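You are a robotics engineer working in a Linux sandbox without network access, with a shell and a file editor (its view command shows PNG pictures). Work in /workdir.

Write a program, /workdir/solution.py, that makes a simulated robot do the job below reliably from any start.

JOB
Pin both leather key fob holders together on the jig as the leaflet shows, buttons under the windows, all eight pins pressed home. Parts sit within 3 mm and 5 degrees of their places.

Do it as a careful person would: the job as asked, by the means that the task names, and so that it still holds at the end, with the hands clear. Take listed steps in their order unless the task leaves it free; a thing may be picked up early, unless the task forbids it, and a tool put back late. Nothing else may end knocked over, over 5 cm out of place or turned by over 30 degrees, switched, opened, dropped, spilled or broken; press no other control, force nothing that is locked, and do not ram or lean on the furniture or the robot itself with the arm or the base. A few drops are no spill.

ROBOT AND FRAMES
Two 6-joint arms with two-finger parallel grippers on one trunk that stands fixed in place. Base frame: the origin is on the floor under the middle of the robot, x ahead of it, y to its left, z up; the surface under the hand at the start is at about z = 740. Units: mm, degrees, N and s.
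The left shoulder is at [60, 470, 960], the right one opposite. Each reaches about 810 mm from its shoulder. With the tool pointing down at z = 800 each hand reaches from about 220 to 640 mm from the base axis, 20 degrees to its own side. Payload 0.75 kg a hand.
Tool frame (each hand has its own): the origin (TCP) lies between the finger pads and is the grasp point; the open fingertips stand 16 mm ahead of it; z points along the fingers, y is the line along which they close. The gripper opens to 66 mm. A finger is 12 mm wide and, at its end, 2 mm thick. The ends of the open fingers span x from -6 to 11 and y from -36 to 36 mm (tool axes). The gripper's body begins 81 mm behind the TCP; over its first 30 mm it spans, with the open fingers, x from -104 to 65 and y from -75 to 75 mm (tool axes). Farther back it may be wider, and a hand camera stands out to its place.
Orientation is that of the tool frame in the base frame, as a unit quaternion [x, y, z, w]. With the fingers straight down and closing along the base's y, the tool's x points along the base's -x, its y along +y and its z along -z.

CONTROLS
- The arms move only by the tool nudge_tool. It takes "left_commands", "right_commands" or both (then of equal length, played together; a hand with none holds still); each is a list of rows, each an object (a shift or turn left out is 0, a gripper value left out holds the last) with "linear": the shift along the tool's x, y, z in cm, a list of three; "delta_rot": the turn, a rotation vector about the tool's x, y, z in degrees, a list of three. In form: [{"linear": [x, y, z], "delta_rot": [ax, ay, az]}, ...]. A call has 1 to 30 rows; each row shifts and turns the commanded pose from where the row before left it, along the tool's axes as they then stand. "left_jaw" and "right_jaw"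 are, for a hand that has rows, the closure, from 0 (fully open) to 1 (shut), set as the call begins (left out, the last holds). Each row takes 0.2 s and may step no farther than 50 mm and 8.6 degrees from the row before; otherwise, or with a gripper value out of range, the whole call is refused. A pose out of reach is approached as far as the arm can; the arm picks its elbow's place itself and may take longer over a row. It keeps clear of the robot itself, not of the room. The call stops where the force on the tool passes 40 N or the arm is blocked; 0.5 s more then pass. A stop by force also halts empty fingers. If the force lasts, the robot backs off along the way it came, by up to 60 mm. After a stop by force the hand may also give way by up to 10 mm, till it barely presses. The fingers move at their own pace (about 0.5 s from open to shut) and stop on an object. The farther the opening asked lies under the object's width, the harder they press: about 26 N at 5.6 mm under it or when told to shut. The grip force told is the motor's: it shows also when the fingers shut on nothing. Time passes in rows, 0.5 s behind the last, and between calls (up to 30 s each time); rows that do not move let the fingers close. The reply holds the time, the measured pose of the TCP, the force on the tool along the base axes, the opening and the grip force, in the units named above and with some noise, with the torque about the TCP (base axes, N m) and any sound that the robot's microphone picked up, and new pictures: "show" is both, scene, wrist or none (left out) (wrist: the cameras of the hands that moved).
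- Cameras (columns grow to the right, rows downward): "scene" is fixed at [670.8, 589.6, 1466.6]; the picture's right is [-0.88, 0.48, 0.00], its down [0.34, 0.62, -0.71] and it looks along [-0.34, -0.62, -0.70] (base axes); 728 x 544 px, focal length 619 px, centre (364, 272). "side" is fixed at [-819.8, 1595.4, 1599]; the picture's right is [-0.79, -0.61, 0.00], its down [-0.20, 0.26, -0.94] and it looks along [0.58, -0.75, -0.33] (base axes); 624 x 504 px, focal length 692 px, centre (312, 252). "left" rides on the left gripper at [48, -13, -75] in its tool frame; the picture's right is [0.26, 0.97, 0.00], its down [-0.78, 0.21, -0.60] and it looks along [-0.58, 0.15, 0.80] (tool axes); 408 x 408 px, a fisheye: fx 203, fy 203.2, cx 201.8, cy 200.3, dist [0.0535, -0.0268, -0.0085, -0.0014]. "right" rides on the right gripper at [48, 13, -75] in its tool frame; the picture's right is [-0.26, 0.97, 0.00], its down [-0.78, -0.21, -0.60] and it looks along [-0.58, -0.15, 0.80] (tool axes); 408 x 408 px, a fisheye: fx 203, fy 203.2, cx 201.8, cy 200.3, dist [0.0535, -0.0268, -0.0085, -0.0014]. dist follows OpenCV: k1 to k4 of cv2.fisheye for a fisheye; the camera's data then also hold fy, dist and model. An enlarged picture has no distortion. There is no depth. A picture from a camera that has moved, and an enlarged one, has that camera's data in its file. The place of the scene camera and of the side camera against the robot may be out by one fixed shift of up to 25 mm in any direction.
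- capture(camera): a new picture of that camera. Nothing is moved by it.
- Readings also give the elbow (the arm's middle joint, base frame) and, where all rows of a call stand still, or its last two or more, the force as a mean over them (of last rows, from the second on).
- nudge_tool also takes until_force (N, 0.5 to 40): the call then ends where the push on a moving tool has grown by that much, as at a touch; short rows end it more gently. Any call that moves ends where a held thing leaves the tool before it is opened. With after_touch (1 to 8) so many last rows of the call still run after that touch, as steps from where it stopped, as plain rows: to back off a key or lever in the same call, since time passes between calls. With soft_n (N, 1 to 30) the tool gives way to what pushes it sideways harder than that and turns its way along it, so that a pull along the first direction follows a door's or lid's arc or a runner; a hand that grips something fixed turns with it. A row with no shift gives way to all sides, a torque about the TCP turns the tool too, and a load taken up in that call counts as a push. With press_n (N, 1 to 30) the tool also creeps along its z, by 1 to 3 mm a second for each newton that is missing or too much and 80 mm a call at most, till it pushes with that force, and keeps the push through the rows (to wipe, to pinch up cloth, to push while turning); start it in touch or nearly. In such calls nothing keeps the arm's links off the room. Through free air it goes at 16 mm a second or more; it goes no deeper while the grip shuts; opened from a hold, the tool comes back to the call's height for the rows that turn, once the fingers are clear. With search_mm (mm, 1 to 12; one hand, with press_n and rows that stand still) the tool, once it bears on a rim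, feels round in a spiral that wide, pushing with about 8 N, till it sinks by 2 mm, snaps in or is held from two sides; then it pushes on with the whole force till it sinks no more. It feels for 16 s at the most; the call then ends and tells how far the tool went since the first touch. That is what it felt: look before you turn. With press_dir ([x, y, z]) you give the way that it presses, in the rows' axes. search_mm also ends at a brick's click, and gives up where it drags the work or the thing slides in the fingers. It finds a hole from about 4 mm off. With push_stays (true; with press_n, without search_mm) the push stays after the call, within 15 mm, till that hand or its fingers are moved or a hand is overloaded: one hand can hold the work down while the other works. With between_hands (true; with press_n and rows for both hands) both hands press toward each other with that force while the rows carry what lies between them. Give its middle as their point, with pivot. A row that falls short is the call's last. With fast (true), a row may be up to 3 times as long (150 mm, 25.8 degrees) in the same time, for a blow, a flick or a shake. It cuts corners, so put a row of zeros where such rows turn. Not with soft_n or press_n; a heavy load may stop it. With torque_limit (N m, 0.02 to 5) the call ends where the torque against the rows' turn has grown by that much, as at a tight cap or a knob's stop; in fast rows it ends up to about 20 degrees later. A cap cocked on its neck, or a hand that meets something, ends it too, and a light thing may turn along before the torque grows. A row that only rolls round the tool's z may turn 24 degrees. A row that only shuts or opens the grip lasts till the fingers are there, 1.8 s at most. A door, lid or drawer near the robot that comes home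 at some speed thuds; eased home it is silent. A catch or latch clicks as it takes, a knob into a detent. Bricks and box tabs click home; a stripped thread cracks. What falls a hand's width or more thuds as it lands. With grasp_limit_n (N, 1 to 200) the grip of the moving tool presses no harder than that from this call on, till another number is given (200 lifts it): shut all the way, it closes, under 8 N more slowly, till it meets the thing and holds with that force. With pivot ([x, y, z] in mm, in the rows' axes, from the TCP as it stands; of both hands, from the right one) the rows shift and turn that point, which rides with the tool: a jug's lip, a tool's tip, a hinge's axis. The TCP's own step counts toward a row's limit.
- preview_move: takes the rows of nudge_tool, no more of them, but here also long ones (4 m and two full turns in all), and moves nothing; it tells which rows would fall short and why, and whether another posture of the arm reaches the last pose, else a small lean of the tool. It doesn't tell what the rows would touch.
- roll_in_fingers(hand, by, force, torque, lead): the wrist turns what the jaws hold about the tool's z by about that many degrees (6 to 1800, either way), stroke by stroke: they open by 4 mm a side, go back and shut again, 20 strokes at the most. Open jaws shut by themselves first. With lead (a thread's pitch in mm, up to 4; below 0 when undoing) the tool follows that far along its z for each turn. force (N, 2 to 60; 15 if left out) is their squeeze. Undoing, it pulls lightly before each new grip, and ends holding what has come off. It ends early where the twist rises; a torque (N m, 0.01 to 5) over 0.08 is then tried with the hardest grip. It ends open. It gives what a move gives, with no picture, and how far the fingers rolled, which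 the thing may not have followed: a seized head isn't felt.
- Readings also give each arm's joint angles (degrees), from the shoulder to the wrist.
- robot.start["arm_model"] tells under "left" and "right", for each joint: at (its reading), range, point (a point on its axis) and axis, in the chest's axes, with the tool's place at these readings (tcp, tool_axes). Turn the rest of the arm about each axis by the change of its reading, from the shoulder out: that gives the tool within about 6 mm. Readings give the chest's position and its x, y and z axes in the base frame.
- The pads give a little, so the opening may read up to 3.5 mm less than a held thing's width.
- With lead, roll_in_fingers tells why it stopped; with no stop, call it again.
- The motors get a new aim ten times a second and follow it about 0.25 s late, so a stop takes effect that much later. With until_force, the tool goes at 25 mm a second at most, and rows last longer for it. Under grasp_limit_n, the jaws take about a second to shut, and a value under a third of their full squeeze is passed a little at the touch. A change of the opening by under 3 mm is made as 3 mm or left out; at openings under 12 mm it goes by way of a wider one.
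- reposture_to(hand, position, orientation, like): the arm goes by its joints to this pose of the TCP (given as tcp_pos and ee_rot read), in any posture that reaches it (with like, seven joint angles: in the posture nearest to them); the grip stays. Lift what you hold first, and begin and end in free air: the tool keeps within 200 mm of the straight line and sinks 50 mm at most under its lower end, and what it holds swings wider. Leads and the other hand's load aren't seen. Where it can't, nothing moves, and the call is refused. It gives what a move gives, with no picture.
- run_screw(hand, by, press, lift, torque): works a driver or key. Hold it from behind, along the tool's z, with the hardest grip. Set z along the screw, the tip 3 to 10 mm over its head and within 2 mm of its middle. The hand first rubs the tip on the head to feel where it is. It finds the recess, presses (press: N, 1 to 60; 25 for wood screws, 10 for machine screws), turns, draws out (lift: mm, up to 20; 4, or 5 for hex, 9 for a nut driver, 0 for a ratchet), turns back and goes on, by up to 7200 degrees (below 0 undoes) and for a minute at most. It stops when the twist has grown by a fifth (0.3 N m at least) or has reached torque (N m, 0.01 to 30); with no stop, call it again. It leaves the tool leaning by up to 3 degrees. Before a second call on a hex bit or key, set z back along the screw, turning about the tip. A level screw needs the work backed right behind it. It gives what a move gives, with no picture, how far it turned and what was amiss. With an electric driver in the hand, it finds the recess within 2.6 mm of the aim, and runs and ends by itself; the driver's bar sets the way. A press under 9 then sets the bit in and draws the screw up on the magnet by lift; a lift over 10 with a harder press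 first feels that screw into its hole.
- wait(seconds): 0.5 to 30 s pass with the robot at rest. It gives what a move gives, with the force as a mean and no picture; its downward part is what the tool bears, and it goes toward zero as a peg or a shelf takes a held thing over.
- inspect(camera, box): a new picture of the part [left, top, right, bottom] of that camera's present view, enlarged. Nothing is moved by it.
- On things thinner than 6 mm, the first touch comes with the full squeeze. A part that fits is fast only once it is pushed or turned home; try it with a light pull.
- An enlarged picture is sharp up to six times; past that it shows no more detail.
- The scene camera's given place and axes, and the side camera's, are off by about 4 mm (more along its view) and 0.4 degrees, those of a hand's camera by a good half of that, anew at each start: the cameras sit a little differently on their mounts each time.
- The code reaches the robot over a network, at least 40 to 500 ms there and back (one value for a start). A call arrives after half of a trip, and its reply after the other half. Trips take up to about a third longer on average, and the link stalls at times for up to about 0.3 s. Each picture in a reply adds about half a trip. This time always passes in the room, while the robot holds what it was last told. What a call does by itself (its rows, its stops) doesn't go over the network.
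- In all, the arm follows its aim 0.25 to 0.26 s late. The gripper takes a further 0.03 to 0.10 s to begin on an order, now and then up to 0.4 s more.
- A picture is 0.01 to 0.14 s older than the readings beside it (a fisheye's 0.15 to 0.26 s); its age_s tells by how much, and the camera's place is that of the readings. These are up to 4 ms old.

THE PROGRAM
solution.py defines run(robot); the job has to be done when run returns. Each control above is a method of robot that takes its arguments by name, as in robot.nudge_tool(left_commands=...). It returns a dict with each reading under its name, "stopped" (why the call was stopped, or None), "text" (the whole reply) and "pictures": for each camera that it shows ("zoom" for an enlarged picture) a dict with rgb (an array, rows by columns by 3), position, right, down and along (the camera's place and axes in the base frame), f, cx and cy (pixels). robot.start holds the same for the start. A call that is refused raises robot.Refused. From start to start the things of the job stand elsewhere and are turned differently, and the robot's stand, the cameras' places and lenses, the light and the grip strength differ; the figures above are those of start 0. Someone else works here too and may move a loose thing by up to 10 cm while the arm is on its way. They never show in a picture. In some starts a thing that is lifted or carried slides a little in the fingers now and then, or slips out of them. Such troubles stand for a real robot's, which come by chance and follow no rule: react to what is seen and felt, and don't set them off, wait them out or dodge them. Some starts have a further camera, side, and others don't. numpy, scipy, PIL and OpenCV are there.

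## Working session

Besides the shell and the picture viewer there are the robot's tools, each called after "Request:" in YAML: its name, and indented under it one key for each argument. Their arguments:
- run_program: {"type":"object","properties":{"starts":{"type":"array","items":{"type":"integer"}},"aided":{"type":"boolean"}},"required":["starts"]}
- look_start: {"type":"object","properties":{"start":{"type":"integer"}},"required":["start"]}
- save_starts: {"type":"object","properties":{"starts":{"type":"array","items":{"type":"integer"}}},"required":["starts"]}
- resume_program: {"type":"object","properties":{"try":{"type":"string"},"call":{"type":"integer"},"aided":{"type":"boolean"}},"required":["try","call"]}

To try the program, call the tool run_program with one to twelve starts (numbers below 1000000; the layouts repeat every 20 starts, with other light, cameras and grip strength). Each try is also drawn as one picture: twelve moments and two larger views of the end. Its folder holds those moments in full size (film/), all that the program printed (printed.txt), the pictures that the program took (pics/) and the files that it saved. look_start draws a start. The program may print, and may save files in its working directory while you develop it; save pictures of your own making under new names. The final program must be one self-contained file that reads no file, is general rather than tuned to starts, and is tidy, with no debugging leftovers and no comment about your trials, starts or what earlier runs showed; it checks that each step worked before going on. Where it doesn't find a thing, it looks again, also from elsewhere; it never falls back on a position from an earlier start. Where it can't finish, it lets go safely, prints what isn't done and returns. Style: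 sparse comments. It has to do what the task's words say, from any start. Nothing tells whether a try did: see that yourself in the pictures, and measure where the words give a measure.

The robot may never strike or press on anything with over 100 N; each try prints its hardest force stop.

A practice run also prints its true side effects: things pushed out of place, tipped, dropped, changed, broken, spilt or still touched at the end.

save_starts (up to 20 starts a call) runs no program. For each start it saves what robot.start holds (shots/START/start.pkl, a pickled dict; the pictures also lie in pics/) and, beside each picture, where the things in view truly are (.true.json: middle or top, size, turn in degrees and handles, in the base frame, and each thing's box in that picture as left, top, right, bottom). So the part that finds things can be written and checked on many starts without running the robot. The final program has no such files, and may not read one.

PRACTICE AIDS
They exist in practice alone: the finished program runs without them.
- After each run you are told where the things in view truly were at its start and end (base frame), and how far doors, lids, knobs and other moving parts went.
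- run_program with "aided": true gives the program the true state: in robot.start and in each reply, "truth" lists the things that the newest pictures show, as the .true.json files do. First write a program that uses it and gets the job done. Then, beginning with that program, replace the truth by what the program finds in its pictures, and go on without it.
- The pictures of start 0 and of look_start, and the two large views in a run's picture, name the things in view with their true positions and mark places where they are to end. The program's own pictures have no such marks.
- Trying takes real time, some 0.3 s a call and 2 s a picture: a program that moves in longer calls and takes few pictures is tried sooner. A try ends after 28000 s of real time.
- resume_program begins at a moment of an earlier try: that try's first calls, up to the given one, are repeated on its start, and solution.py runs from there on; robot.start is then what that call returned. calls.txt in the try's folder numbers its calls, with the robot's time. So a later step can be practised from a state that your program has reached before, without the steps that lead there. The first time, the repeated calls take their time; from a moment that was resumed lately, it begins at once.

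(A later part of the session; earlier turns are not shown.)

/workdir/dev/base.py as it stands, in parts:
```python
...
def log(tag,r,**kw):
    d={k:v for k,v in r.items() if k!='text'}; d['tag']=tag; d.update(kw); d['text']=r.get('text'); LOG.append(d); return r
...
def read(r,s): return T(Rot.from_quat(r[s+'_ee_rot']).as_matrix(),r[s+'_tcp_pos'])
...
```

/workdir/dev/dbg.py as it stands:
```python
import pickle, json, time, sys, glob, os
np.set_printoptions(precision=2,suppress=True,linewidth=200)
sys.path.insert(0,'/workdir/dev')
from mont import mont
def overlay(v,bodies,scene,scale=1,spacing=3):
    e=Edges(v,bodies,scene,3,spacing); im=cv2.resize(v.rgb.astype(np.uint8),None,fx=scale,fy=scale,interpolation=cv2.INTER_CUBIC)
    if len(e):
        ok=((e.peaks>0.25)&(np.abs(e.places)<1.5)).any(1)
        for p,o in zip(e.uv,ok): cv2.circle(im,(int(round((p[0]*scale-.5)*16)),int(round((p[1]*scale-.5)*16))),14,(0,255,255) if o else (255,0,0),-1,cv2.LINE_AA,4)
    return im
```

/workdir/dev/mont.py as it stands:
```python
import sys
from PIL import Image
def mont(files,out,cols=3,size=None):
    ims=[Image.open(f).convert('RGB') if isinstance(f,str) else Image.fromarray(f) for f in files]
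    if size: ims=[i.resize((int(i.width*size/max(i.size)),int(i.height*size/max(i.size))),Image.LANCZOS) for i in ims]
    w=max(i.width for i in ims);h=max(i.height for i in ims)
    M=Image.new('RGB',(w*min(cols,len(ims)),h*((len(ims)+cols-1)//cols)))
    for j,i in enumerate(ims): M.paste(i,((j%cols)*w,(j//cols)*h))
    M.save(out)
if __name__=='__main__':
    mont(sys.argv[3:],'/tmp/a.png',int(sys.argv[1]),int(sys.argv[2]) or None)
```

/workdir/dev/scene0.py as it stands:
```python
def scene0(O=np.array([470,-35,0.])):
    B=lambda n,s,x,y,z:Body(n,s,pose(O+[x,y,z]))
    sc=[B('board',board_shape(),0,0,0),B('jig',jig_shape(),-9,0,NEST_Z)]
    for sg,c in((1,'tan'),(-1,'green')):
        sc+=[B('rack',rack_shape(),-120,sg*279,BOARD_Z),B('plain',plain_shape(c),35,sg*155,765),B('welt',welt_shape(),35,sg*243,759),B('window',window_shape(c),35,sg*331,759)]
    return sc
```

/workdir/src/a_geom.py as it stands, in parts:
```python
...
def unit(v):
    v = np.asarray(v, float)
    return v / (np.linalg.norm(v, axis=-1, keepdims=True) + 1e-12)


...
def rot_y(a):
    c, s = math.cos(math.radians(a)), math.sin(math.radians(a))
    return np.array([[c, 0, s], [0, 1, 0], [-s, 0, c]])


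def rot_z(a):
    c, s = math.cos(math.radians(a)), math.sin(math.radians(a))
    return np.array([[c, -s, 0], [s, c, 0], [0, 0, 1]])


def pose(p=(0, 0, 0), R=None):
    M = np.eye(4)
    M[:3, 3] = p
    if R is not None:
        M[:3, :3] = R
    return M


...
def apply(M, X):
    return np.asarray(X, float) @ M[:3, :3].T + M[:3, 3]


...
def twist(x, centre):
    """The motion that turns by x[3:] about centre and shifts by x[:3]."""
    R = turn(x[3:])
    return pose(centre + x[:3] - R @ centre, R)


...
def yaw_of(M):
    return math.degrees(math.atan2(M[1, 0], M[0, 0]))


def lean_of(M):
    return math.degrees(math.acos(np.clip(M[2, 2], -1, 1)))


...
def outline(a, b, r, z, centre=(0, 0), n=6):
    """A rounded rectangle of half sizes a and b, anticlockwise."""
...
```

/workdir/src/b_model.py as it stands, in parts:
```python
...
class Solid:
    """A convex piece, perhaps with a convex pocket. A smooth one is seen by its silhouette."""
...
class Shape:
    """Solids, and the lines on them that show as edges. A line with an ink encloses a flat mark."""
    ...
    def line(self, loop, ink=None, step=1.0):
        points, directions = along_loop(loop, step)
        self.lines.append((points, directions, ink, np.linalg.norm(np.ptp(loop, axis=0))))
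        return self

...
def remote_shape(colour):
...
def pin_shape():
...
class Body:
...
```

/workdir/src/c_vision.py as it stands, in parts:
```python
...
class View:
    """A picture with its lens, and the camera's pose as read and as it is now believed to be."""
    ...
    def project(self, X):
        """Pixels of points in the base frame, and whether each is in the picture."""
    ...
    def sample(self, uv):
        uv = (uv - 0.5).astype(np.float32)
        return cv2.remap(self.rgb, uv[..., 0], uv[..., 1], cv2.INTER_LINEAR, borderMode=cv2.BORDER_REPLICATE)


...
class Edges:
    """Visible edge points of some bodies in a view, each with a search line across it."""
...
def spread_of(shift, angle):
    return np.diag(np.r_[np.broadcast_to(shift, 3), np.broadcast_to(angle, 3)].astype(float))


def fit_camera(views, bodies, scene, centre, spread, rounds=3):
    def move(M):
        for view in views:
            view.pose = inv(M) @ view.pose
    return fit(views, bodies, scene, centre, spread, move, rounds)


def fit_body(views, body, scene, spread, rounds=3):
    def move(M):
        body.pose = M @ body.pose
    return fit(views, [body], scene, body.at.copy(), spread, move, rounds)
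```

```bash
cd /workdir; cat > /tmp/v.py <<'E'
import pickle,sys
sys.path.insert(0,'dev')
from mont import mont
ims=[];ims2=[]
for s in (4,8,19):
    L=pickle.load(open(f'runs/006_start{s}/log.pkl','rb'))
    for d in L:
        if d['tag']=='zoom':
            (ims if 'pin' in d['thing']['name'] else ims2).append(d['pictures']['zoom']['rgb'])
print(len(ims),len(ims2))
mont(ims[:12],'/tmp/a.png',4); mont(ims2[:8],'/tmp/b.png',4)
E
python /tmp/v.py
```

```text
21 12
```

View /tmp/a.png

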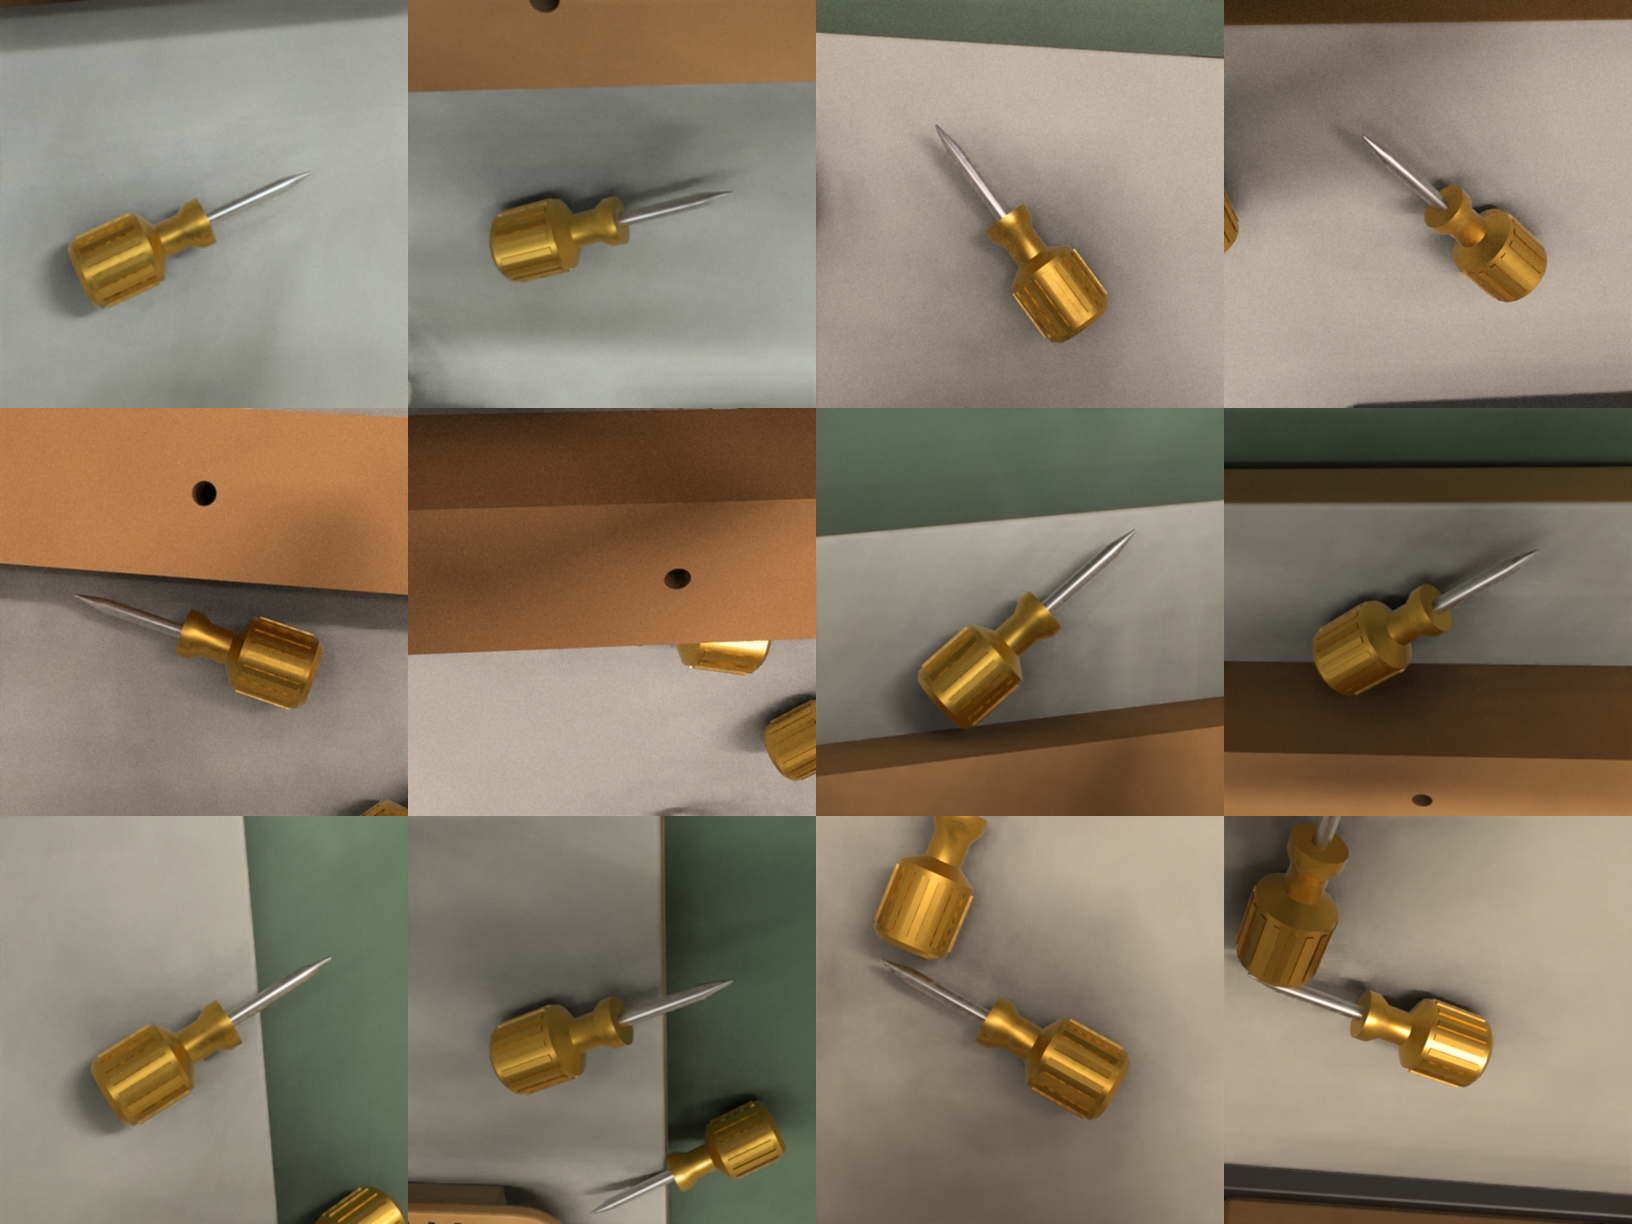

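View /tmp/b.png

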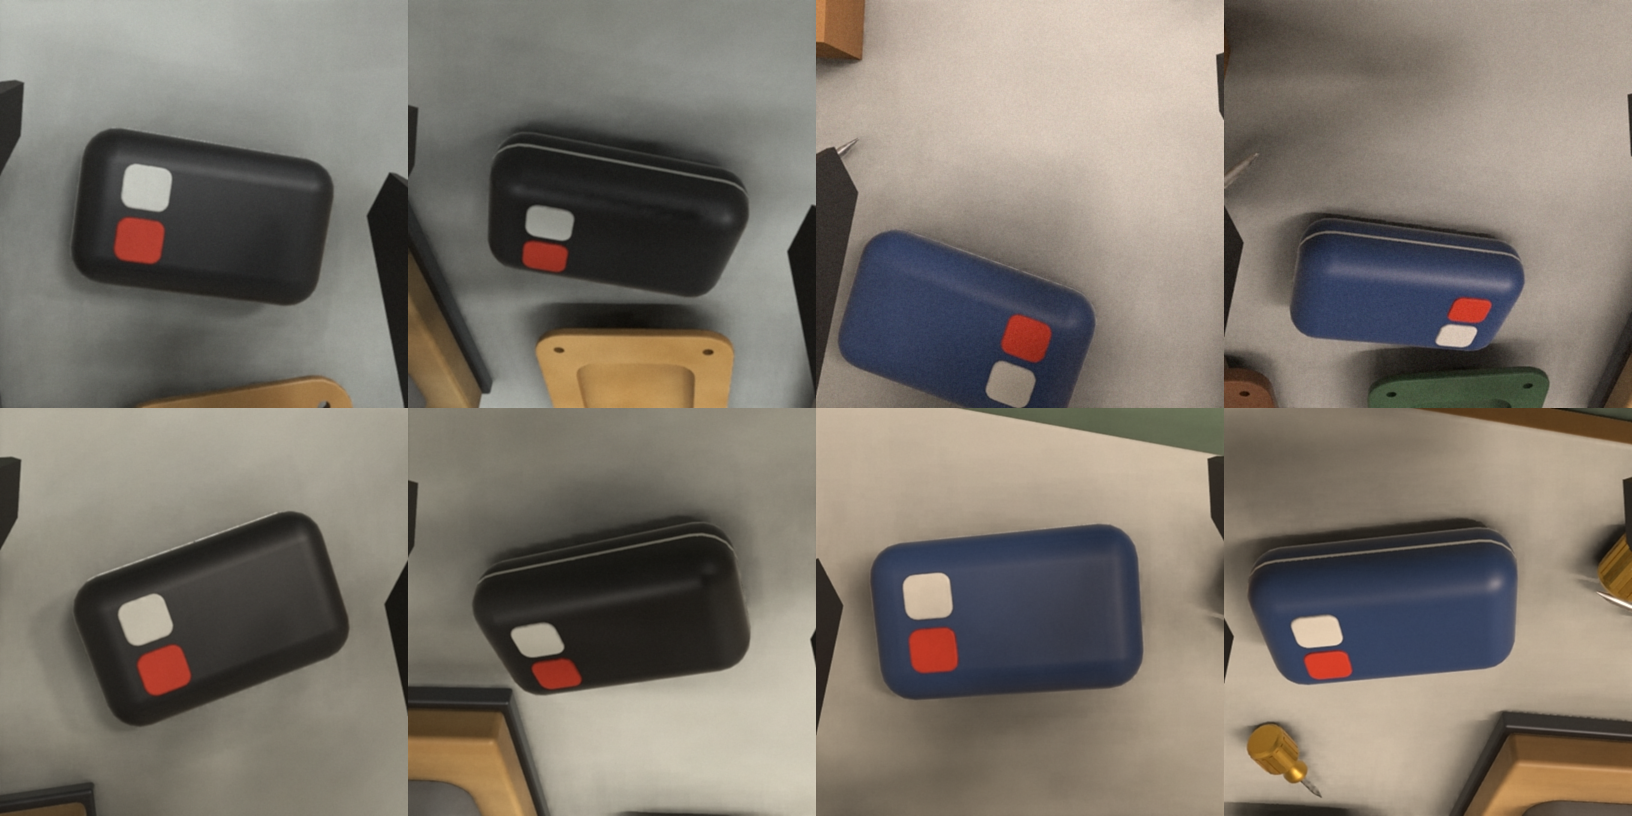

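View /workdir/start0/pics/000_scene.png

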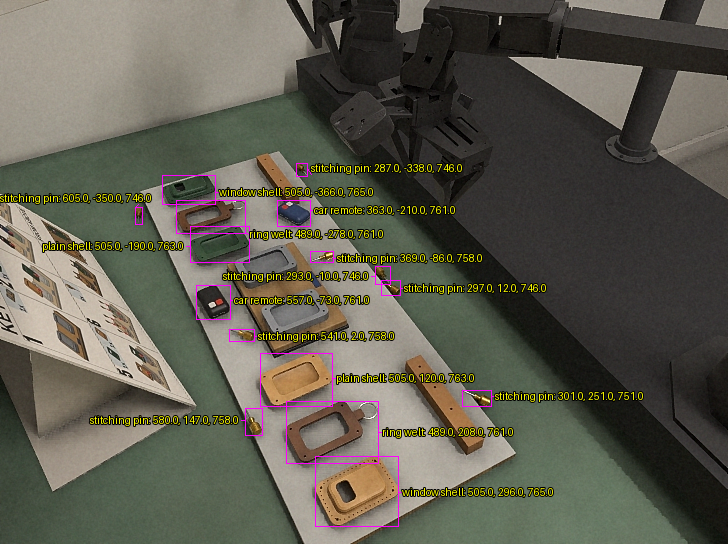

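```bash
cd /workdir; cat dev/ba.py; cat > /tmp/v.py <<'E'
import pickle,sys
sys.path.insert(0,'dev')
from mont import mont
ims=[];ims2=[]
L=pickle.load(open(f'runs/006_start4/log.pkl','rb'))
for d in L:
    if d['tag']=='finger' : ims.append(d['pictures']['zoom']['rgb'])
    if d['tag']=='g' : ims2.append(d['pictures'][d['side']]['rgb'])
mont(ims[:7]+[ims2[0]]+ims2[1:5],'/tmp/a.png',4,360)
import json
print([t for t in json.load(open('shots/4/pics/000_scene.true.json'))][:3] if 0 else open('shots/4/pics/000_scene.true.json').read()[:900])
E
python /tmp/v.py
```

```text
def bundle(groups,sc,fixed,reach=7,iters=12):
    """groups: list of lists of views sharing a pose correction"""
    keys={};rows=[]
    for gi,g in enumerate(groups):
        c=g[0].pose[:3,3]
        for v in g:
            e=Edges(v,[b for b in sc if b.shape.lines],sc,reach,4)
            if not len(e): continue
            J=e.jacobian(c)
            for i in range(len(e)):
                b=sc[e.who[i]]
                if e.line[i]>=len(b.shape.lines): continue
                pts=b.shape.lines[e.line[i]][0]; mid=(pts.max(0)+pts.min(0))/2
                loc=apply(inv(b.pose),e.X[i])-mid
                k=keys.setdefault((e.who[i],e.line[i]),len(keys)); g3=J[i,:3]@b.pose[:3,:3]
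                half=np.ptp(pts,axis=0)/2
                sx,sy=np.sign(loc[:2]) if half[0]>3 else loc[:2]/half[:2]
                rows.append((gi,k,J[i],np.r_[g3[0]*sx,g3[1]*sy,g3],e.places[i],e.peaks[i]))
    n=len(groups)*6+len(keys)*5
    from scipy.sparse import lil_matrix,diags
    A=lil_matrix((len(rows),n))
    for i,r in enumerate(rows):
        A[i,r[0]*6:r[0]*6+6]=r[2]; o=len(groups)*6+r[1]*5; A[i,o:o+5]=r[3]
    A=A.tocsr();places=np.array([r[4] for r in rows]);peaks=np.array([r[5] for r in rows]);rr=np.arange(len(rows))
    P=np.r_[np.full(len(groups)*6,.01),np.full(len(keys)*5,.1)]
    for (w,l),k in keys.items():
        for d in fixed.get((sc[w].name,l),[]): P[len(groups)*6+k*5+d]=300
    z=np.zeros(n)
    for width in np.geomspace(6,1,iters):
        miss=places-(A@z)[:,None];lk=peaks/(1+(miss/width)**2)**2;j=lk.argmax(1);w=lk[rr,j]
        H=(A.T@diags(w)@A).toarray()+np.diag(P);z=np.linalg.solve(H,A.T@(w*places[rr,j]))
    sd=np.sqrt(np.diag(np.linalg.inv(H)));m=miss[rr,j];print('rms',m[np.abs(m)<1.5].std(),(np.abs(m)<1.5).mean())
    for (w,l),k in sorted(keys.items()):
        o=len(groups)*6+k*5;pts=sc[w].shape.lines[l][0];mid=(pts.max(0)+pts.min(0))/2+sc[w].at-sc[0].at;half=np.ptp(pts,axis=0)/2
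        cur=np.r_[half[:2],mid]
        if sd[o:o+5].min()<.3: print('%-7s %2d'%(sc[w].name,l),' '.join('%7.2f%s'%(c+d,' ' if s<.25 else '?') for c,d,s in zip(cur,z[o:o+5],sd[o:o+5])),'|',z[o:o+5].round(1))
def load_groups(sc):
    LG=pickle.load(open('runs/005_start0/log.pkl','rb'));G=[]
    for i,r in enumerate(LG):
        if r['tag']=='view':
            v=View(r['pictures'][r['side']]); z=View(LG[i+1]['pictures']['zoom']);c=np.array(r[r['side']+'_tcp_pos'])
            f=fit_camera([v],sc,sc,c,spread_of(7,3),4)
            z.pose=v.pose@inv(v.read)@z.read
            fit_camera([v,z],sc,sc,c,spread_of(1,.5),2);G.append([v,z])
    v=View(pickle.load(open('shots/0/start.pkl','rb'))['pictures']['scene']);c=sc[1].at
    print(fit_camera([v],sc,sc,c,spread_of(12,.4),4).share)
    zs=[View(r['pictures']['zoom']) for r in LG if r['tag'].startswith('sc_')]
    for z in zs:z.pose=v.pose.copy()
    print(fit_camera(zs,sc,sc,c,spread_of(2,.2),3).share);G.append(zs)
    v=View(pickle.load(open('shots/5/start.pkl','rb'))['pictures']['scene'])
    print(fit_camera([v],sc,sc,c,spread_of(12,.4),4).share)
    from PIL import Image
    zs=[]
    for n in range(7,12):
        p=json.load(open(f'runs/002_start5/pics/{n:03d}_zoom.json'));p['rgb']=np.array(Image.open(f'runs/002_start5/pics/{n:03d}_zoom.png').convert('RGB'));zs.append(View(p));zs[-1].pose=v.pose.copy()
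    print(fit_camera(zs,sc,sc,c,spread_of(2,.2),3).share);G.append(zs)
    return G
{"time_s": 0.0, "things": [{"name": "plain shell", "centre": [505.0, 120.0, 763.0], "size": [88.0, 58.0, 9.0], "yaw": 0.0, "tilt": 0, "foot_top_z": [759.0, 767.0], "box": [234, 342, 302, 381]}, {"name": "car remote", "centre": [421.0, 118.0, 761.0], "size": [58.0, 35.0, 19.0], "yaw": -105.0, "tilt": 0, "foot_top_z": [752.0, 771.0], "box": [307, 352, 345, 391]}, {"name": "ring welt", "centre": [489.0, 208.0, 761.0], "size": [121.0, 58.0, 5.0], "yaw": 0.0, "tilt": 0, "foot_top_z": [759.0, 764.0], "box": [210, 391, 304, 438]}, {"name": "window shell", "centre": [505.0, 296.0, 765.0], "size": [88.0, 58.0, 12.0], "yaw": 0.0, "tilt": 0, "foot_top_z": [759.0, 771.0], "box": [181, 449, 264, 503]}, {"name": "plain shell", "centre": [505.0, -190.0, 763.0], "size": [88.0, 58.0, 9.0], "yaw": 0.0, "tilt": 0, "foot_top_z": [759.0, 767.0], "box": [296, 218, 349, 243]}, {"name": "car remote", "centre": 
```

View /tmp/a.png

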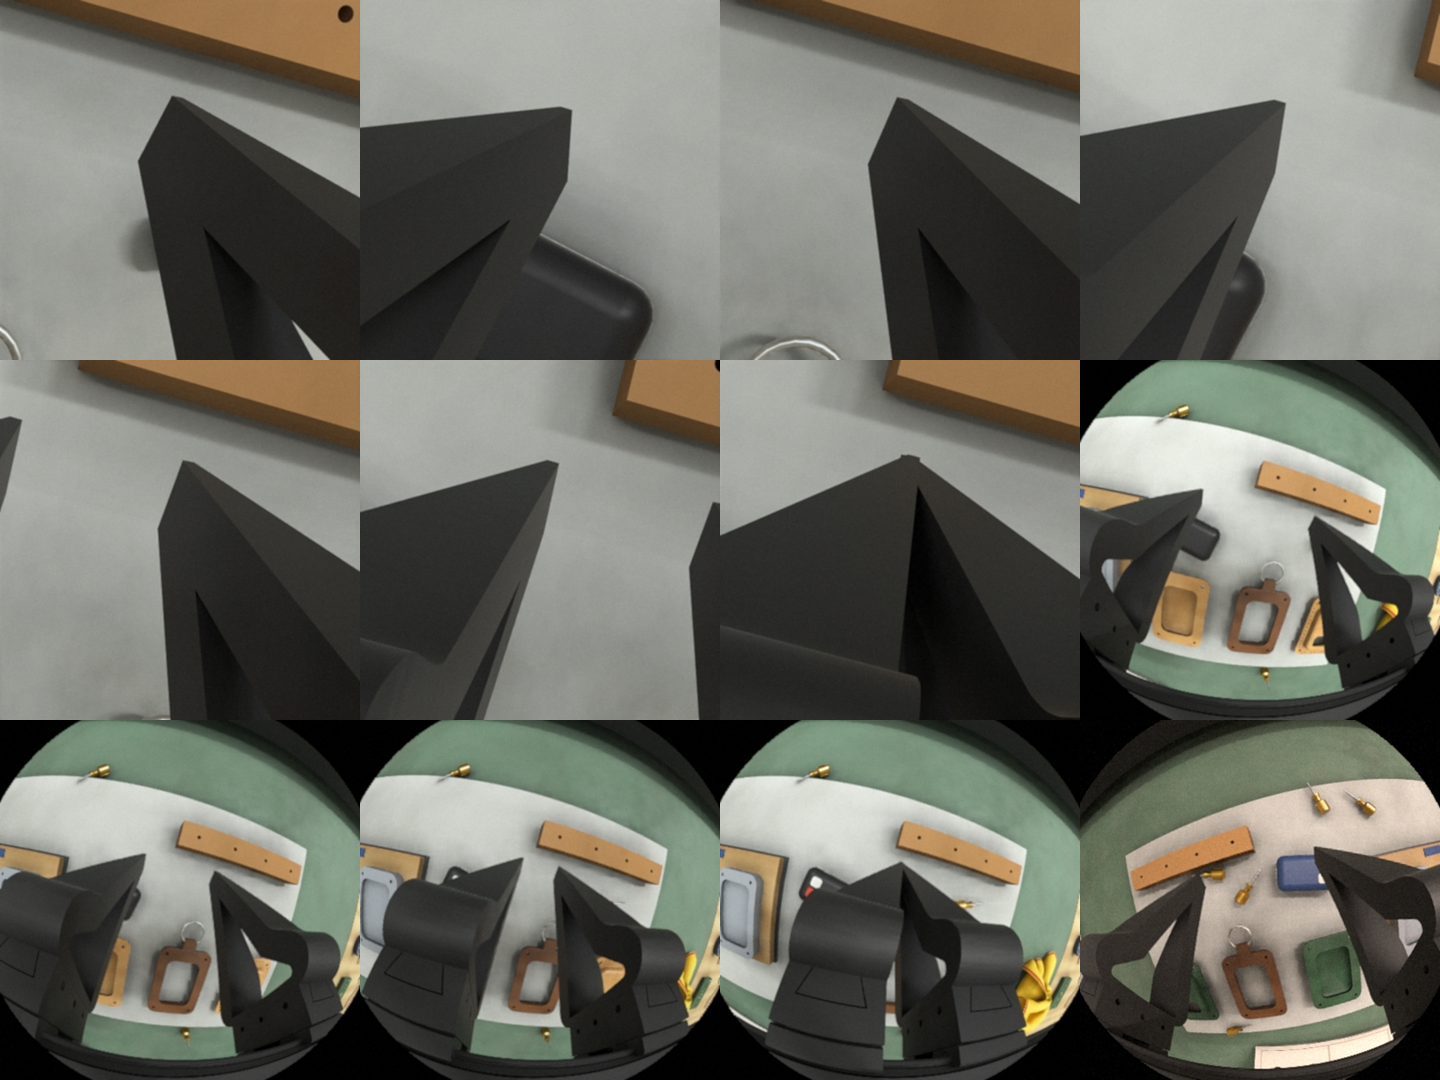

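```bash
cd /workdir; cat > dev/fitfinger.py <<'E'
from scipy.optimize import least_squares
def finger_pts(p,sg,gap):
    xp,xm,th,y0,sxp,sxm,sin_,sout=p[:8]; L=45
    pts=[]
    for dz in (0,L):
        for x in (xp+sxp*dz,xm-sxm*dz):
            for y in (y0+sin_*dz,y0+th+sout*dz):
                pts.append([x,sg*(gap/2+y),16-dz])
    return np.array(pts)
def sd_poly(P,q):
    h=ConvexHull(P).equations
    return (q@h[:,:2].T+h[:,2]).max(1)
D=[]
for s in (4,8,19):
    L=pickle.load(open(f'runs/006_start{s}/log.pkl','rb'))
    for d in L:
        if d['tag']=='finger':
            v=View(d['pictures']['zoom']); v.read=inv(d['M'])@v.read; v.pose=v.read.copy()
            g=v.rgb.mean(2); 
            gs=cv2.GaussianBlur(g,(0,0),1.0)
            D.append(dict(v=v,gap=d['gap'],key=(s,d['side']),g=gs))
keys=sorted({d['key'] for d in D})
print([ (d['gap']) for d in D[:7]], D[0]['v'].read[:3,3], D[7]['v'].read[:3,3])
def contour(d):
    g=d['g']; lo=np.percentile(g,10); hi=np.percentile(g,85)
    e=cv2.Canny(np.clip((g-lo)/(hi-lo)*255,0,255).astype(np.uint8),150,400,L2gradient=True)
    y,x=np.nonzero(e); gx=cv2.Sobel(g,cv2.CV_32F,1,0);gy=cv2.Sobel(g,cv2.CV_32F,0,1)
    n=unit(np.c_[gx[y,x],gy[y,x]]); uv=np.c_[x,y]+.5
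    t=np.arange(-4,4.01,.25); pr=d['v'].sample(uv[:,None]+t[None,:,None]*n[:,None]).mean(2)
    a,b=pr[:,:4].mean(1),pr[:,-4:].mean(1); fr=np.clip((pr-a[:,None])/(b-a)[:,None],0,1)
    off=4.125-fr.sum(1)*.25
    ok=(a<lo+0.25*(hi-lo))&(b-a>.45*(hi-lo))
    return (uv+off[:,None]*n)[ok][::2]
for d in D: d['c']=contour(d)
p0=np.r_[8,-3,1,0,.23,.4,.07,.42]
def res(z,full=False):
    out=[]
    for d in D:
        k=keys.index(d['key']); c=z[8+6*k:14+6*k]; v=d['v']; v.pose=twist(c,v.read[:3,3])@v.read
        ss=[];near=np.zeros(len(d['c']),bool)
        for sg in (1,-1):
            P=finger_pts(z,sg,d['gap']); X=(P-v.pose[:3,3])@v.pose[:3,:3]; uv=X[:,:2]/X[:,2:]*v.focal+v.centre
            ss.append(sd_poly(uv,d['c']))
        out.append(np.min(ss,0)/v.focal[0]*1000)
    if full: return out
    return np.r_[np.concatenate([o[d['use']] for o,d in zip(out,D)])*.3,z[8:]/np.tile([2.5,2.5,2.5,.25,.25,.25],6)]
z=np.r_[p0,np.zeros(36)]
for thr in (60,40,20,10,5,3,3):
    for o,d in zip(res(z,True),D): d['use']=(np.abs(o)<thr)&(d['gap']>5)
    r=least_squares(res,z,loss='soft_l1',f_scale=thr*.1,max_nfev=15); z=r.x
    o=np.concatenate([o[d['use']] for o,d in zip(res(z,True),D)])
    print(thr,len(o),o.std().round(2),z[:8].round(3))
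print(z[8:].reshape(6,6))
ims=[]
res(z)
for d in D[:6]+D[21:27]:
    im=d['v'].rgb.astype(np.uint8).copy();v=d['v']
    for sg in (1,-1):
        P=finger_pts(z,sg,d['gap']); X=(P-v.pose[:3,3])@v.pose[:3,:3]; uv=X[:,:2]/X[:,2:]*v.focal+v.centre
        h=cv2.convexHull(uv.astype(np.float32)); cv2.polylines(im,[np.rint((h-.5)*16).astype(np.int32)],True,(0,255,255),1,cv2.LINE_AA,4)
    ims.append(im)
mont(ims,'/tmp/a.png',4,360)
E
cat > dev/x.sh <<'E'
#!/bin/bash
# run a dev script on top of the src modules
cd /workdir; f=$(mktemp /tmp/x_XXXX.py); cat src/[a-${UPTO:-z}]_*.py dev/dbg.py dev/scene0.py "$1" > $f; shift; python $f "$@"; rm $f
E
chmod +x dev/x.sh; time dev/x.sh dev/fitfinger.py
```

```text
[66.0, 66.0, 40.0, 40.0, 20.0, 20.0, 0.0] [ 47.11 -13.66 -75.44] [ 47.84  13.43 -73.51]
60 10638 7.21 [ 8.76 -2.04 -0.04  0.02  0.16  0.32  0.08  0.54]
40 10549 5.68 [ 8.81 -1.92  0.    0.03  0.16  0.32  0.08  0.53]
20 10310 1.66 [ 9.16 -0.89  1.66 -0.12  0.19  0.35  0.1   0.46]
10 10262 1.22 [ 9.29 -0.75  1.64 -0.13  0.19  0.35  0.1   0.46]
5 10241 1.18 [ 9.49 -0.55  1.64 -0.13  0.19  0.35  0.1   0.46]
3 9987 1.04 [ 9.65 -0.4   1.61 -0.14  0.2   0.35  0.1   0.46]
3 9933 1.01 [ 9.61 -0.44  1.63 -0.14  0.2   0.35  0.1   0.45]
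[[ 3.74 -0.62  0.88 -0.37 -0.03 -0.49]
 [ 1.5  -1.72  0.5  -0.24 -0.3  -0.7 ]
 [-0.85  0.42  2.92  0.2   0.16  0.42]
 [-0.9  -0.36  2.43 -0.5   0.02 -0.06]
 [ 0.31  0.59  1.97 -0.44  0.23  0.03]
 [-0.81 -0.15 -1.65 -0.02  0.28  0.43]]
real	0m19.323s
user	0m25.076s
sys	0m0.497s
```

View /tmp/a.png

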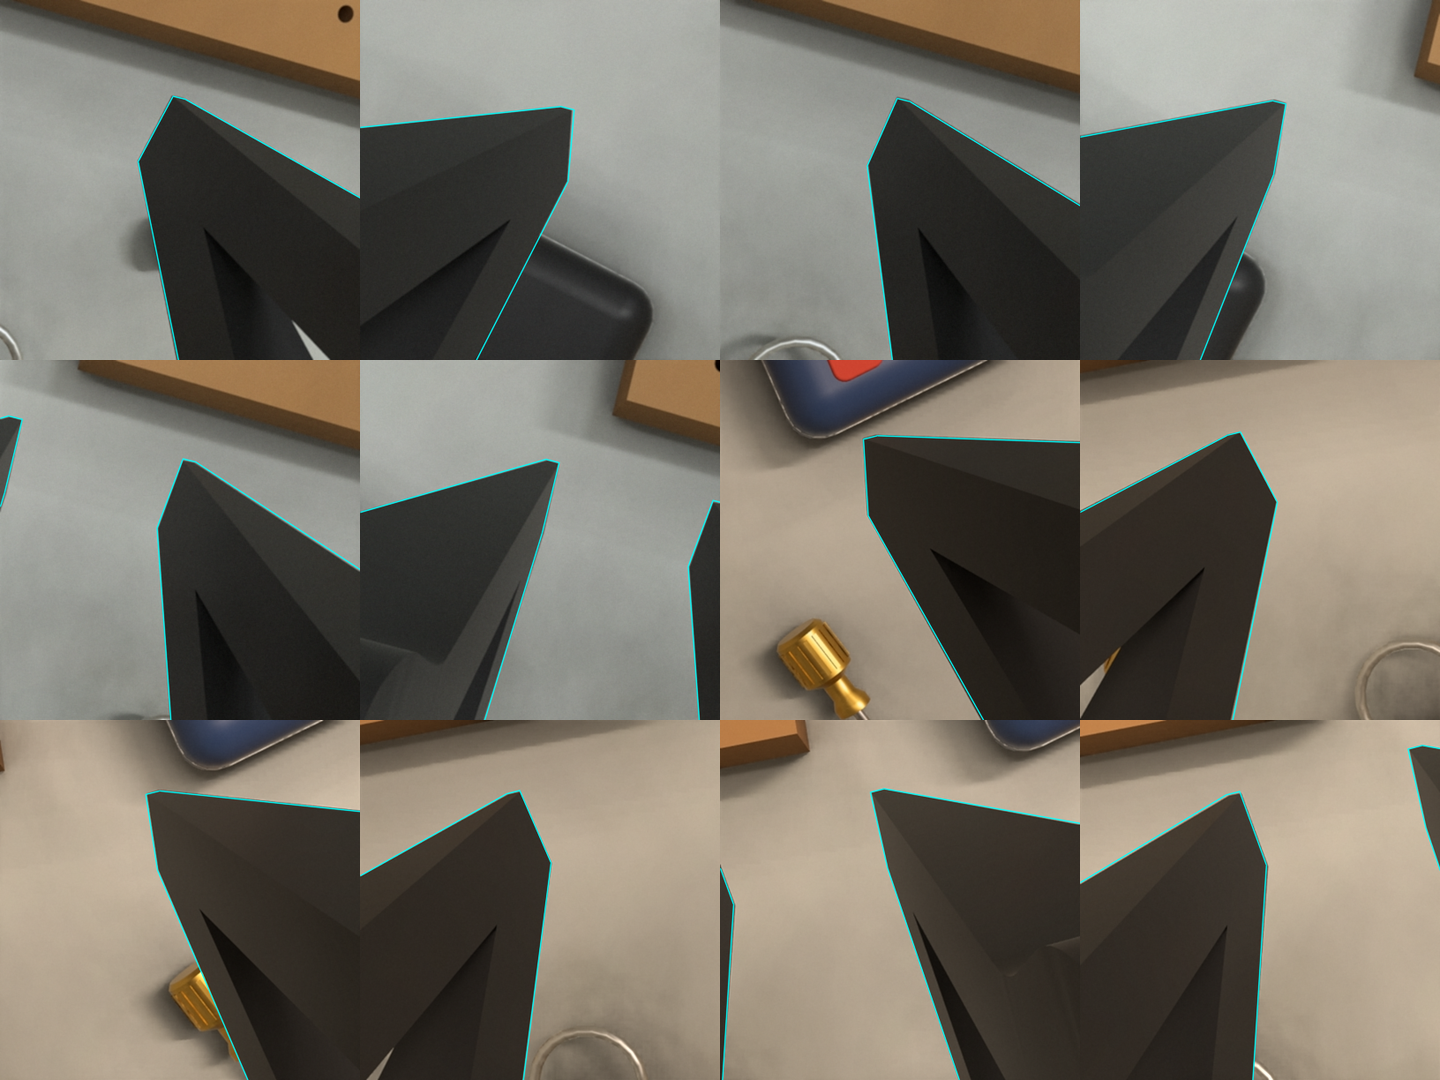

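```bash
cd /workdir; cat > dev/fitpin.py <<'E'
ims=[];ims2=[]
for s in (4,8,19):
    L=pickle.load(open(f'runs/006_start{s}/log.pkl','rb'))
    st=pickle.load(open(f'shots/{s}/start.pkl','rb'))
    th=json.load(open(f'shots/{s}/pics/000_scene.true.json'))['things']
    c=[t['centre'] for t in th if t['name']=='plain shell']; c=np.array(max(c,key=lambda p:p[1]))
    O=np.r_[c[:2]-[35,155],0]; sc=scene0(O)
    Z=[]
    for i,d in enumerate(L):
        if d['tag']=='zoom':
            r=L[i-1]; v=View(r['pictures'][r['side']]); z=View(d['pictures']['zoom'])
            f=fit_camera([v],sc,sc,d['M'][:3,3],spread_of(7,3),4)
            z.pose=v.pose@inv(v.read)@z.read; Z.append((d['thing'],z,f.share))
    for (t,z,f),(t2,z2,f2) in zip(Z,Z[1:]):
        if t['centre']!=t2['centre']: continue
        if 'pin' in t['name']:
            best=None
            for a in range(0,360,20):
                b=Body('p',pin_shape(),pose(t['centre'],rot_z(a)@rot_y(90)))
                r=fit_body([z],b,sc+[b],spread_of([2,2,.01],[.01,.01,10]),3)
                if best is None or r.count>best[0].count: best=(r,b)
            r,b=best; r=fit_body([z,z2],b,sc+[b],spread_of([1,1,1],[2,2,2]),3)
            print(s,t['centre'],b.at,lean_of(b.pose),round(f,2),round(f2,2),r.share)
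            ax=b.pose[:3,2]; side=unit(np.cross(ax,z.pose[:3,3]-b.at))
            u,w=np.meshgrid(np.arange(-25,25,.05),np.arange(-8,8,.05))
            im=z.sample(z.project(b.at+u[...,None]*ax+w[...,None]*side)[0]).astype(np.uint8)
            for k in range(-24,25,2): cv2.line(im,((k+25)*20,0),((k+25)*20,30 if k%10==0 else 12),(255,0,0),1)
            for k in range(-7,8): cv2.line(im,(0,(k+8)*20),(30 if k%5==0 else 12,(k+8)*20),(255,0,0),1)
            if r.share>.4: ims.append(im)
        else:
            b=Body('r',remote_shape('black'),pose(np.array(t['centre'])+[0,0,.3],rot_z(t['yaw'])))
            r=fit_body([z,z2],b,sc+[b],spread_of([8,8,1],[1,1,5]),4)
            print(s,t['centre'],t['yaw'],b.at,yaw_of(b.pose),r.share)
            u,w=np.meshgrid(np.arange(-35,35,.1),np.arange(22,-22,-.1))
            im=z.sample(z.project(apply(b.pose,np.stack([u,w,0*u+9.5],-1)))[0]).astype(np.uint8)
            ims2+=[overlay(z,[b],sc+[b]),overlay(z2,[b],sc+[b]),cv2.resize(im,(408,257))]
mont(ims[:4],'/tmp/a.png',1); mont(ims2[:12],'/tmp/b.png',3,340)
E
time dev/x.sh dev/fitpin.py
```

```text
4 [421.0, 118.0, 761.0] -105.0 [421.14 118.39 760.6 ] -104.8197727394119 0.4444444444444444
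4 [399.0, 266.0, 758.0] [399.31 265.94 758.75] 89.50526568163473 0.69 0.64 0.683206106870229
4 [396.0, -197.0, 761.0] 78.0 [ 385.38 -195.59  761.13] 76.55496679007956 0.0691699604743083
4 [334.0, -116.0, 758.0] [ 335.15 -117.38  757.74] 88.85601497877096 0.45 0.57 0.6338582677165354
4 [370.0, -297.0, 758.0] [ 372.77 -296.93  757.63] 88.86144581361249 0.65 0.59 0.5189873417721519
8 [358.0, 97.0, 761.0] -76.0 [358.12  97.58 760.61] -76.48361445632085 0.4
8 [321.0, 227.0, 758.0] [320.8  226.79 758.52] 90.30372840437869 0.57 0.53 0.5789473684210527
8 [412.0, 337.0, 758.0] [412.22 337.52 758.83] 90.0233777997699 0.74 0.66 0.6156716417910447
8 [348.0, -178.0, 761.0] -74.0 [ 347.44 -176.32  759.54] -73.58748451240284 0.434
8 [344.0, -111.0, 758.0] [ 345.16 -110.89  757.28] 85.51297786423237 0.51 0.51 0.4962686567164179
8 [430.0, -196.0, 758.0] [ 429.47 -196.6   758.17] 90.12819444008204 0.57 0.43 0.6926070038910506
19 [342.0, 79.0, 761.0] -11.0 [341.82  79.4  759.94] -11.04098436592195 0.6107660455486542
19 [318.0, 386.0, 746.0] [317.91 386.03 747.02] 91.56551222378079 0.44 0.4 0.6526717557251909
19 [370.0, -185.0, 761.0] 0.0 [ 367.66 -185.29  761.84] 0.6530104025995301 0.46382978723404256
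19 [403.0, -282.0, 758.0] [ 402.84 -282.73  758.7 ] 89.53885842683623 0.62 0.6 0.6716981132075471
19 [430.0, -219.0, 758.0] [ 430.16 -218.73  758.11] 90.25163408916575 0.6 0.46 0.7096774193548387
real	0m12.471s
user	0m22.705s
sys	0m0.202s
```

View /tmp/a.png

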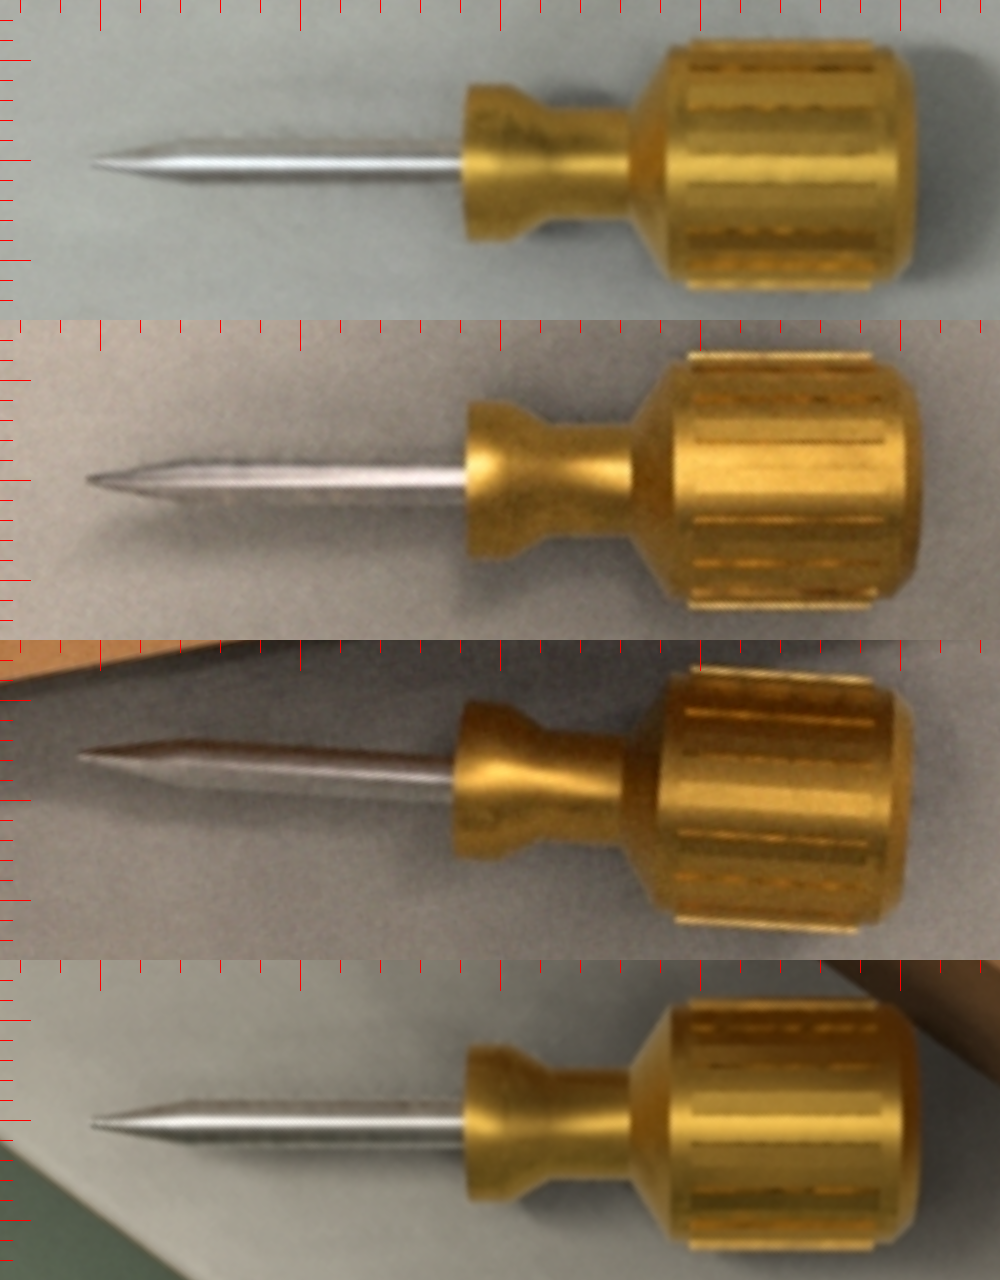

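View /tmp/b.png

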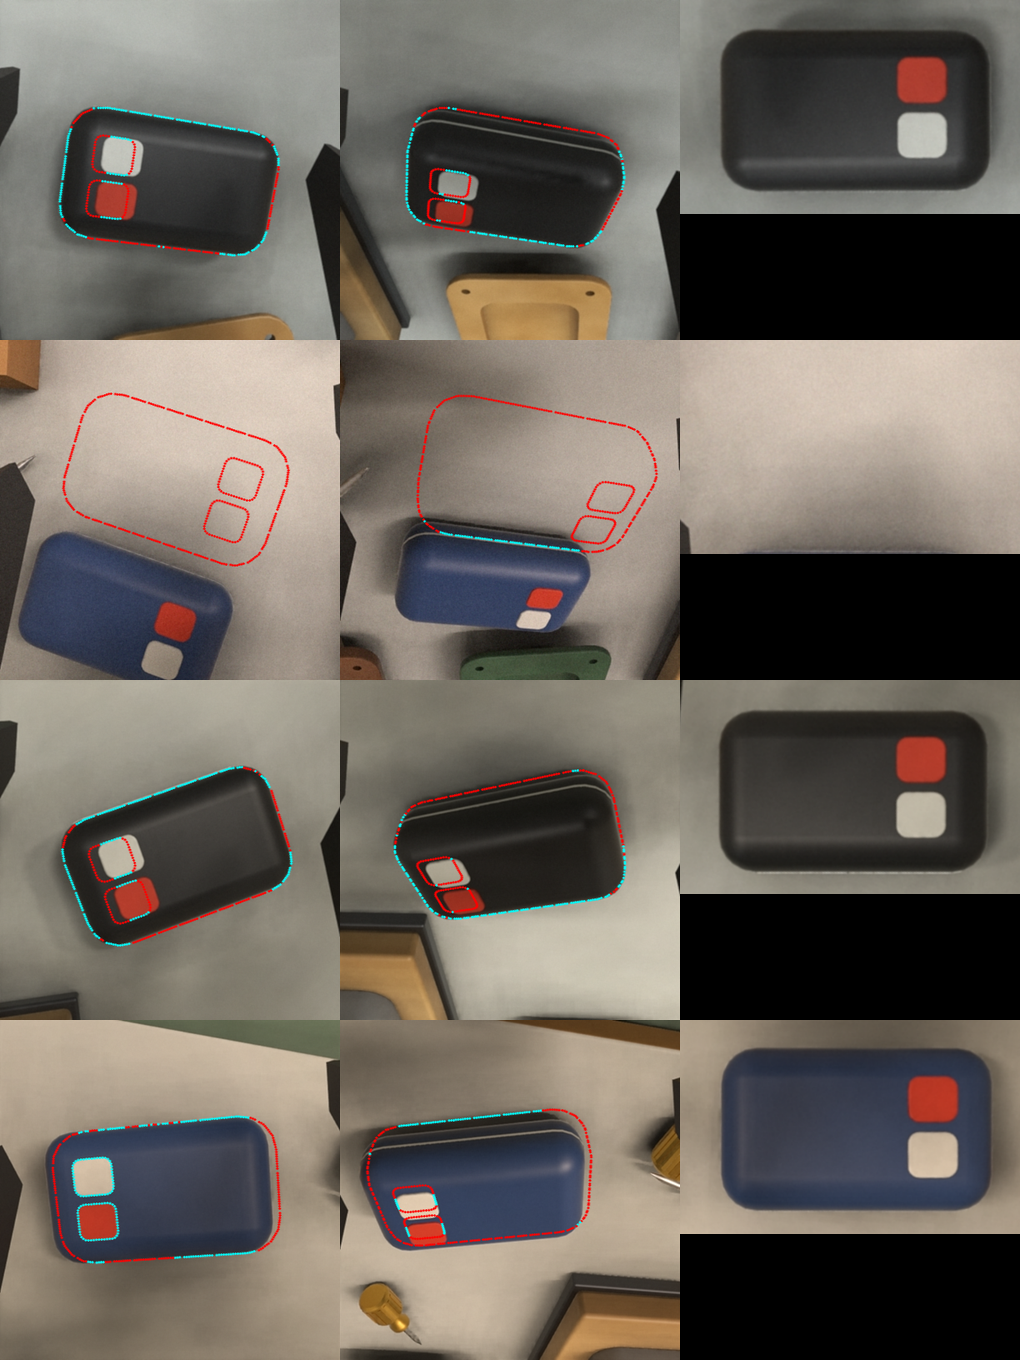

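```bash
cd /workdir; cat > dev/fitrem.py <<'E'
from scipy.optimize import least_squares
def pts(p,n=8):
    a,b,r,f,h=p[:5]
    return np.vstack([outline(a-f*(1-math.cos(t)),b-f*(1-math.cos(t)),max(r-f*(1-math.cos(t)),.05),s*(h-f+f*math.sin(t)),n=n) for s in (1,-1) for t in np.radians(np.linspace(0,90,n))])
def btn(p,sg): return outline(p[5],p[6],p[7],p[4]+p[10],(p[8],sg*p[9]),n=6)
def shape(p,col):
    s=Shape().add(Solid(pts(p,5),col,smooth=True))
    for sg,ink in ((1,'red'),(-1,'white')): s.line(btn(p,sg),LOG_COLOUR[ink],.7)
    return s
p0=np.array([29,17.5,8,6,9,5,4.6,2,14.6,5.7,.5]);G=[]
for s in (4,8,19):
    L=pickle.load(open(f'runs/006_start{s}/log.pkl','rb'))
    th=json.load(open(f'shots/{s}/pics/000_scene.true.json'))['things']
    c=[t['centre'] for t in th if t['name']=='plain shell']; c=np.array(max(c,key=lambda p:p[1]))
    O=np.r_[c[:2]-[35,155],0]; sc=scene0(O); Z=[]
    for i,d in enumerate(L):
        if d['tag']=='zoom' and 'remote' in d['thing']['name']:
            r=L[i-1]; v=View(r['pictures'][r['side']]); z=View(d['pictures']['zoom'])
            f=fit_camera([v],sc,sc,d['M'][:3,3],spread_of(7,3),4)
            z.pose=v.pose@inv(v.read)@z.read; t=d['thing']
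            if s==4 and d['side']=='right': continue
            b=Body('r',shape(p0,'black' if d['side']=='left' else 'blue'),pose(np.array(t['centre']),rot_z(t['yaw'])))
            r=fit_body([z],b,sc+[b],spread_of([3,3,.5],[.5,.5,2]),3)
            e=Edges(z,[b],sc+[b],6); j=(e.peaks/(1+(e.places/3)**2)).argmax(1); rr=np.arange(len(e)); ok=e.peaks[rr,j]>.4
            G.append((z,b,(e.uv+e.across*e.places[rr,j][:,None])[ok],e.line[ok]))
def sd_poly(P,q):
    h=ConvexHull(P).equations
    return (q@h[:,:2].T+h[:,2]).max(1)
def res(x):
    o=[]
    for k,(z,b,q,ln) in enumerate(G):
        d=x[11+6*k:17+6*k]; M=twist(d,b.at)@b.pose
        for n,P in enumerate((btn(x,1),btn(x,-1),pts(x))):
            if (ln==n).any(): o.append(sd_poly(z.project(apply(M,P))[0],q[ln==n]))
        o.append([(M[2,3]-752-x[4])/.15,M[2,0]/.002,M[2,1]/.002])
    return np.concatenate(o)
r=least_squares(res,np.r_[p0,np.zeros(6*len(G))],loss='soft_l1',f_scale=.5,max_nfev=20)
print(r.x[:11],np.median(np.abs(r.fun)))
E
time dev/x.sh dev/fitrem.py
```

```text
[29.02 17.4   7.64  6.91  8.88  5.05  4.63  2.39 14.62  5.67  0.77] 0.15487976591350616
real	0m15.955s
user	0m18.674s
sys	0m0.144s
```

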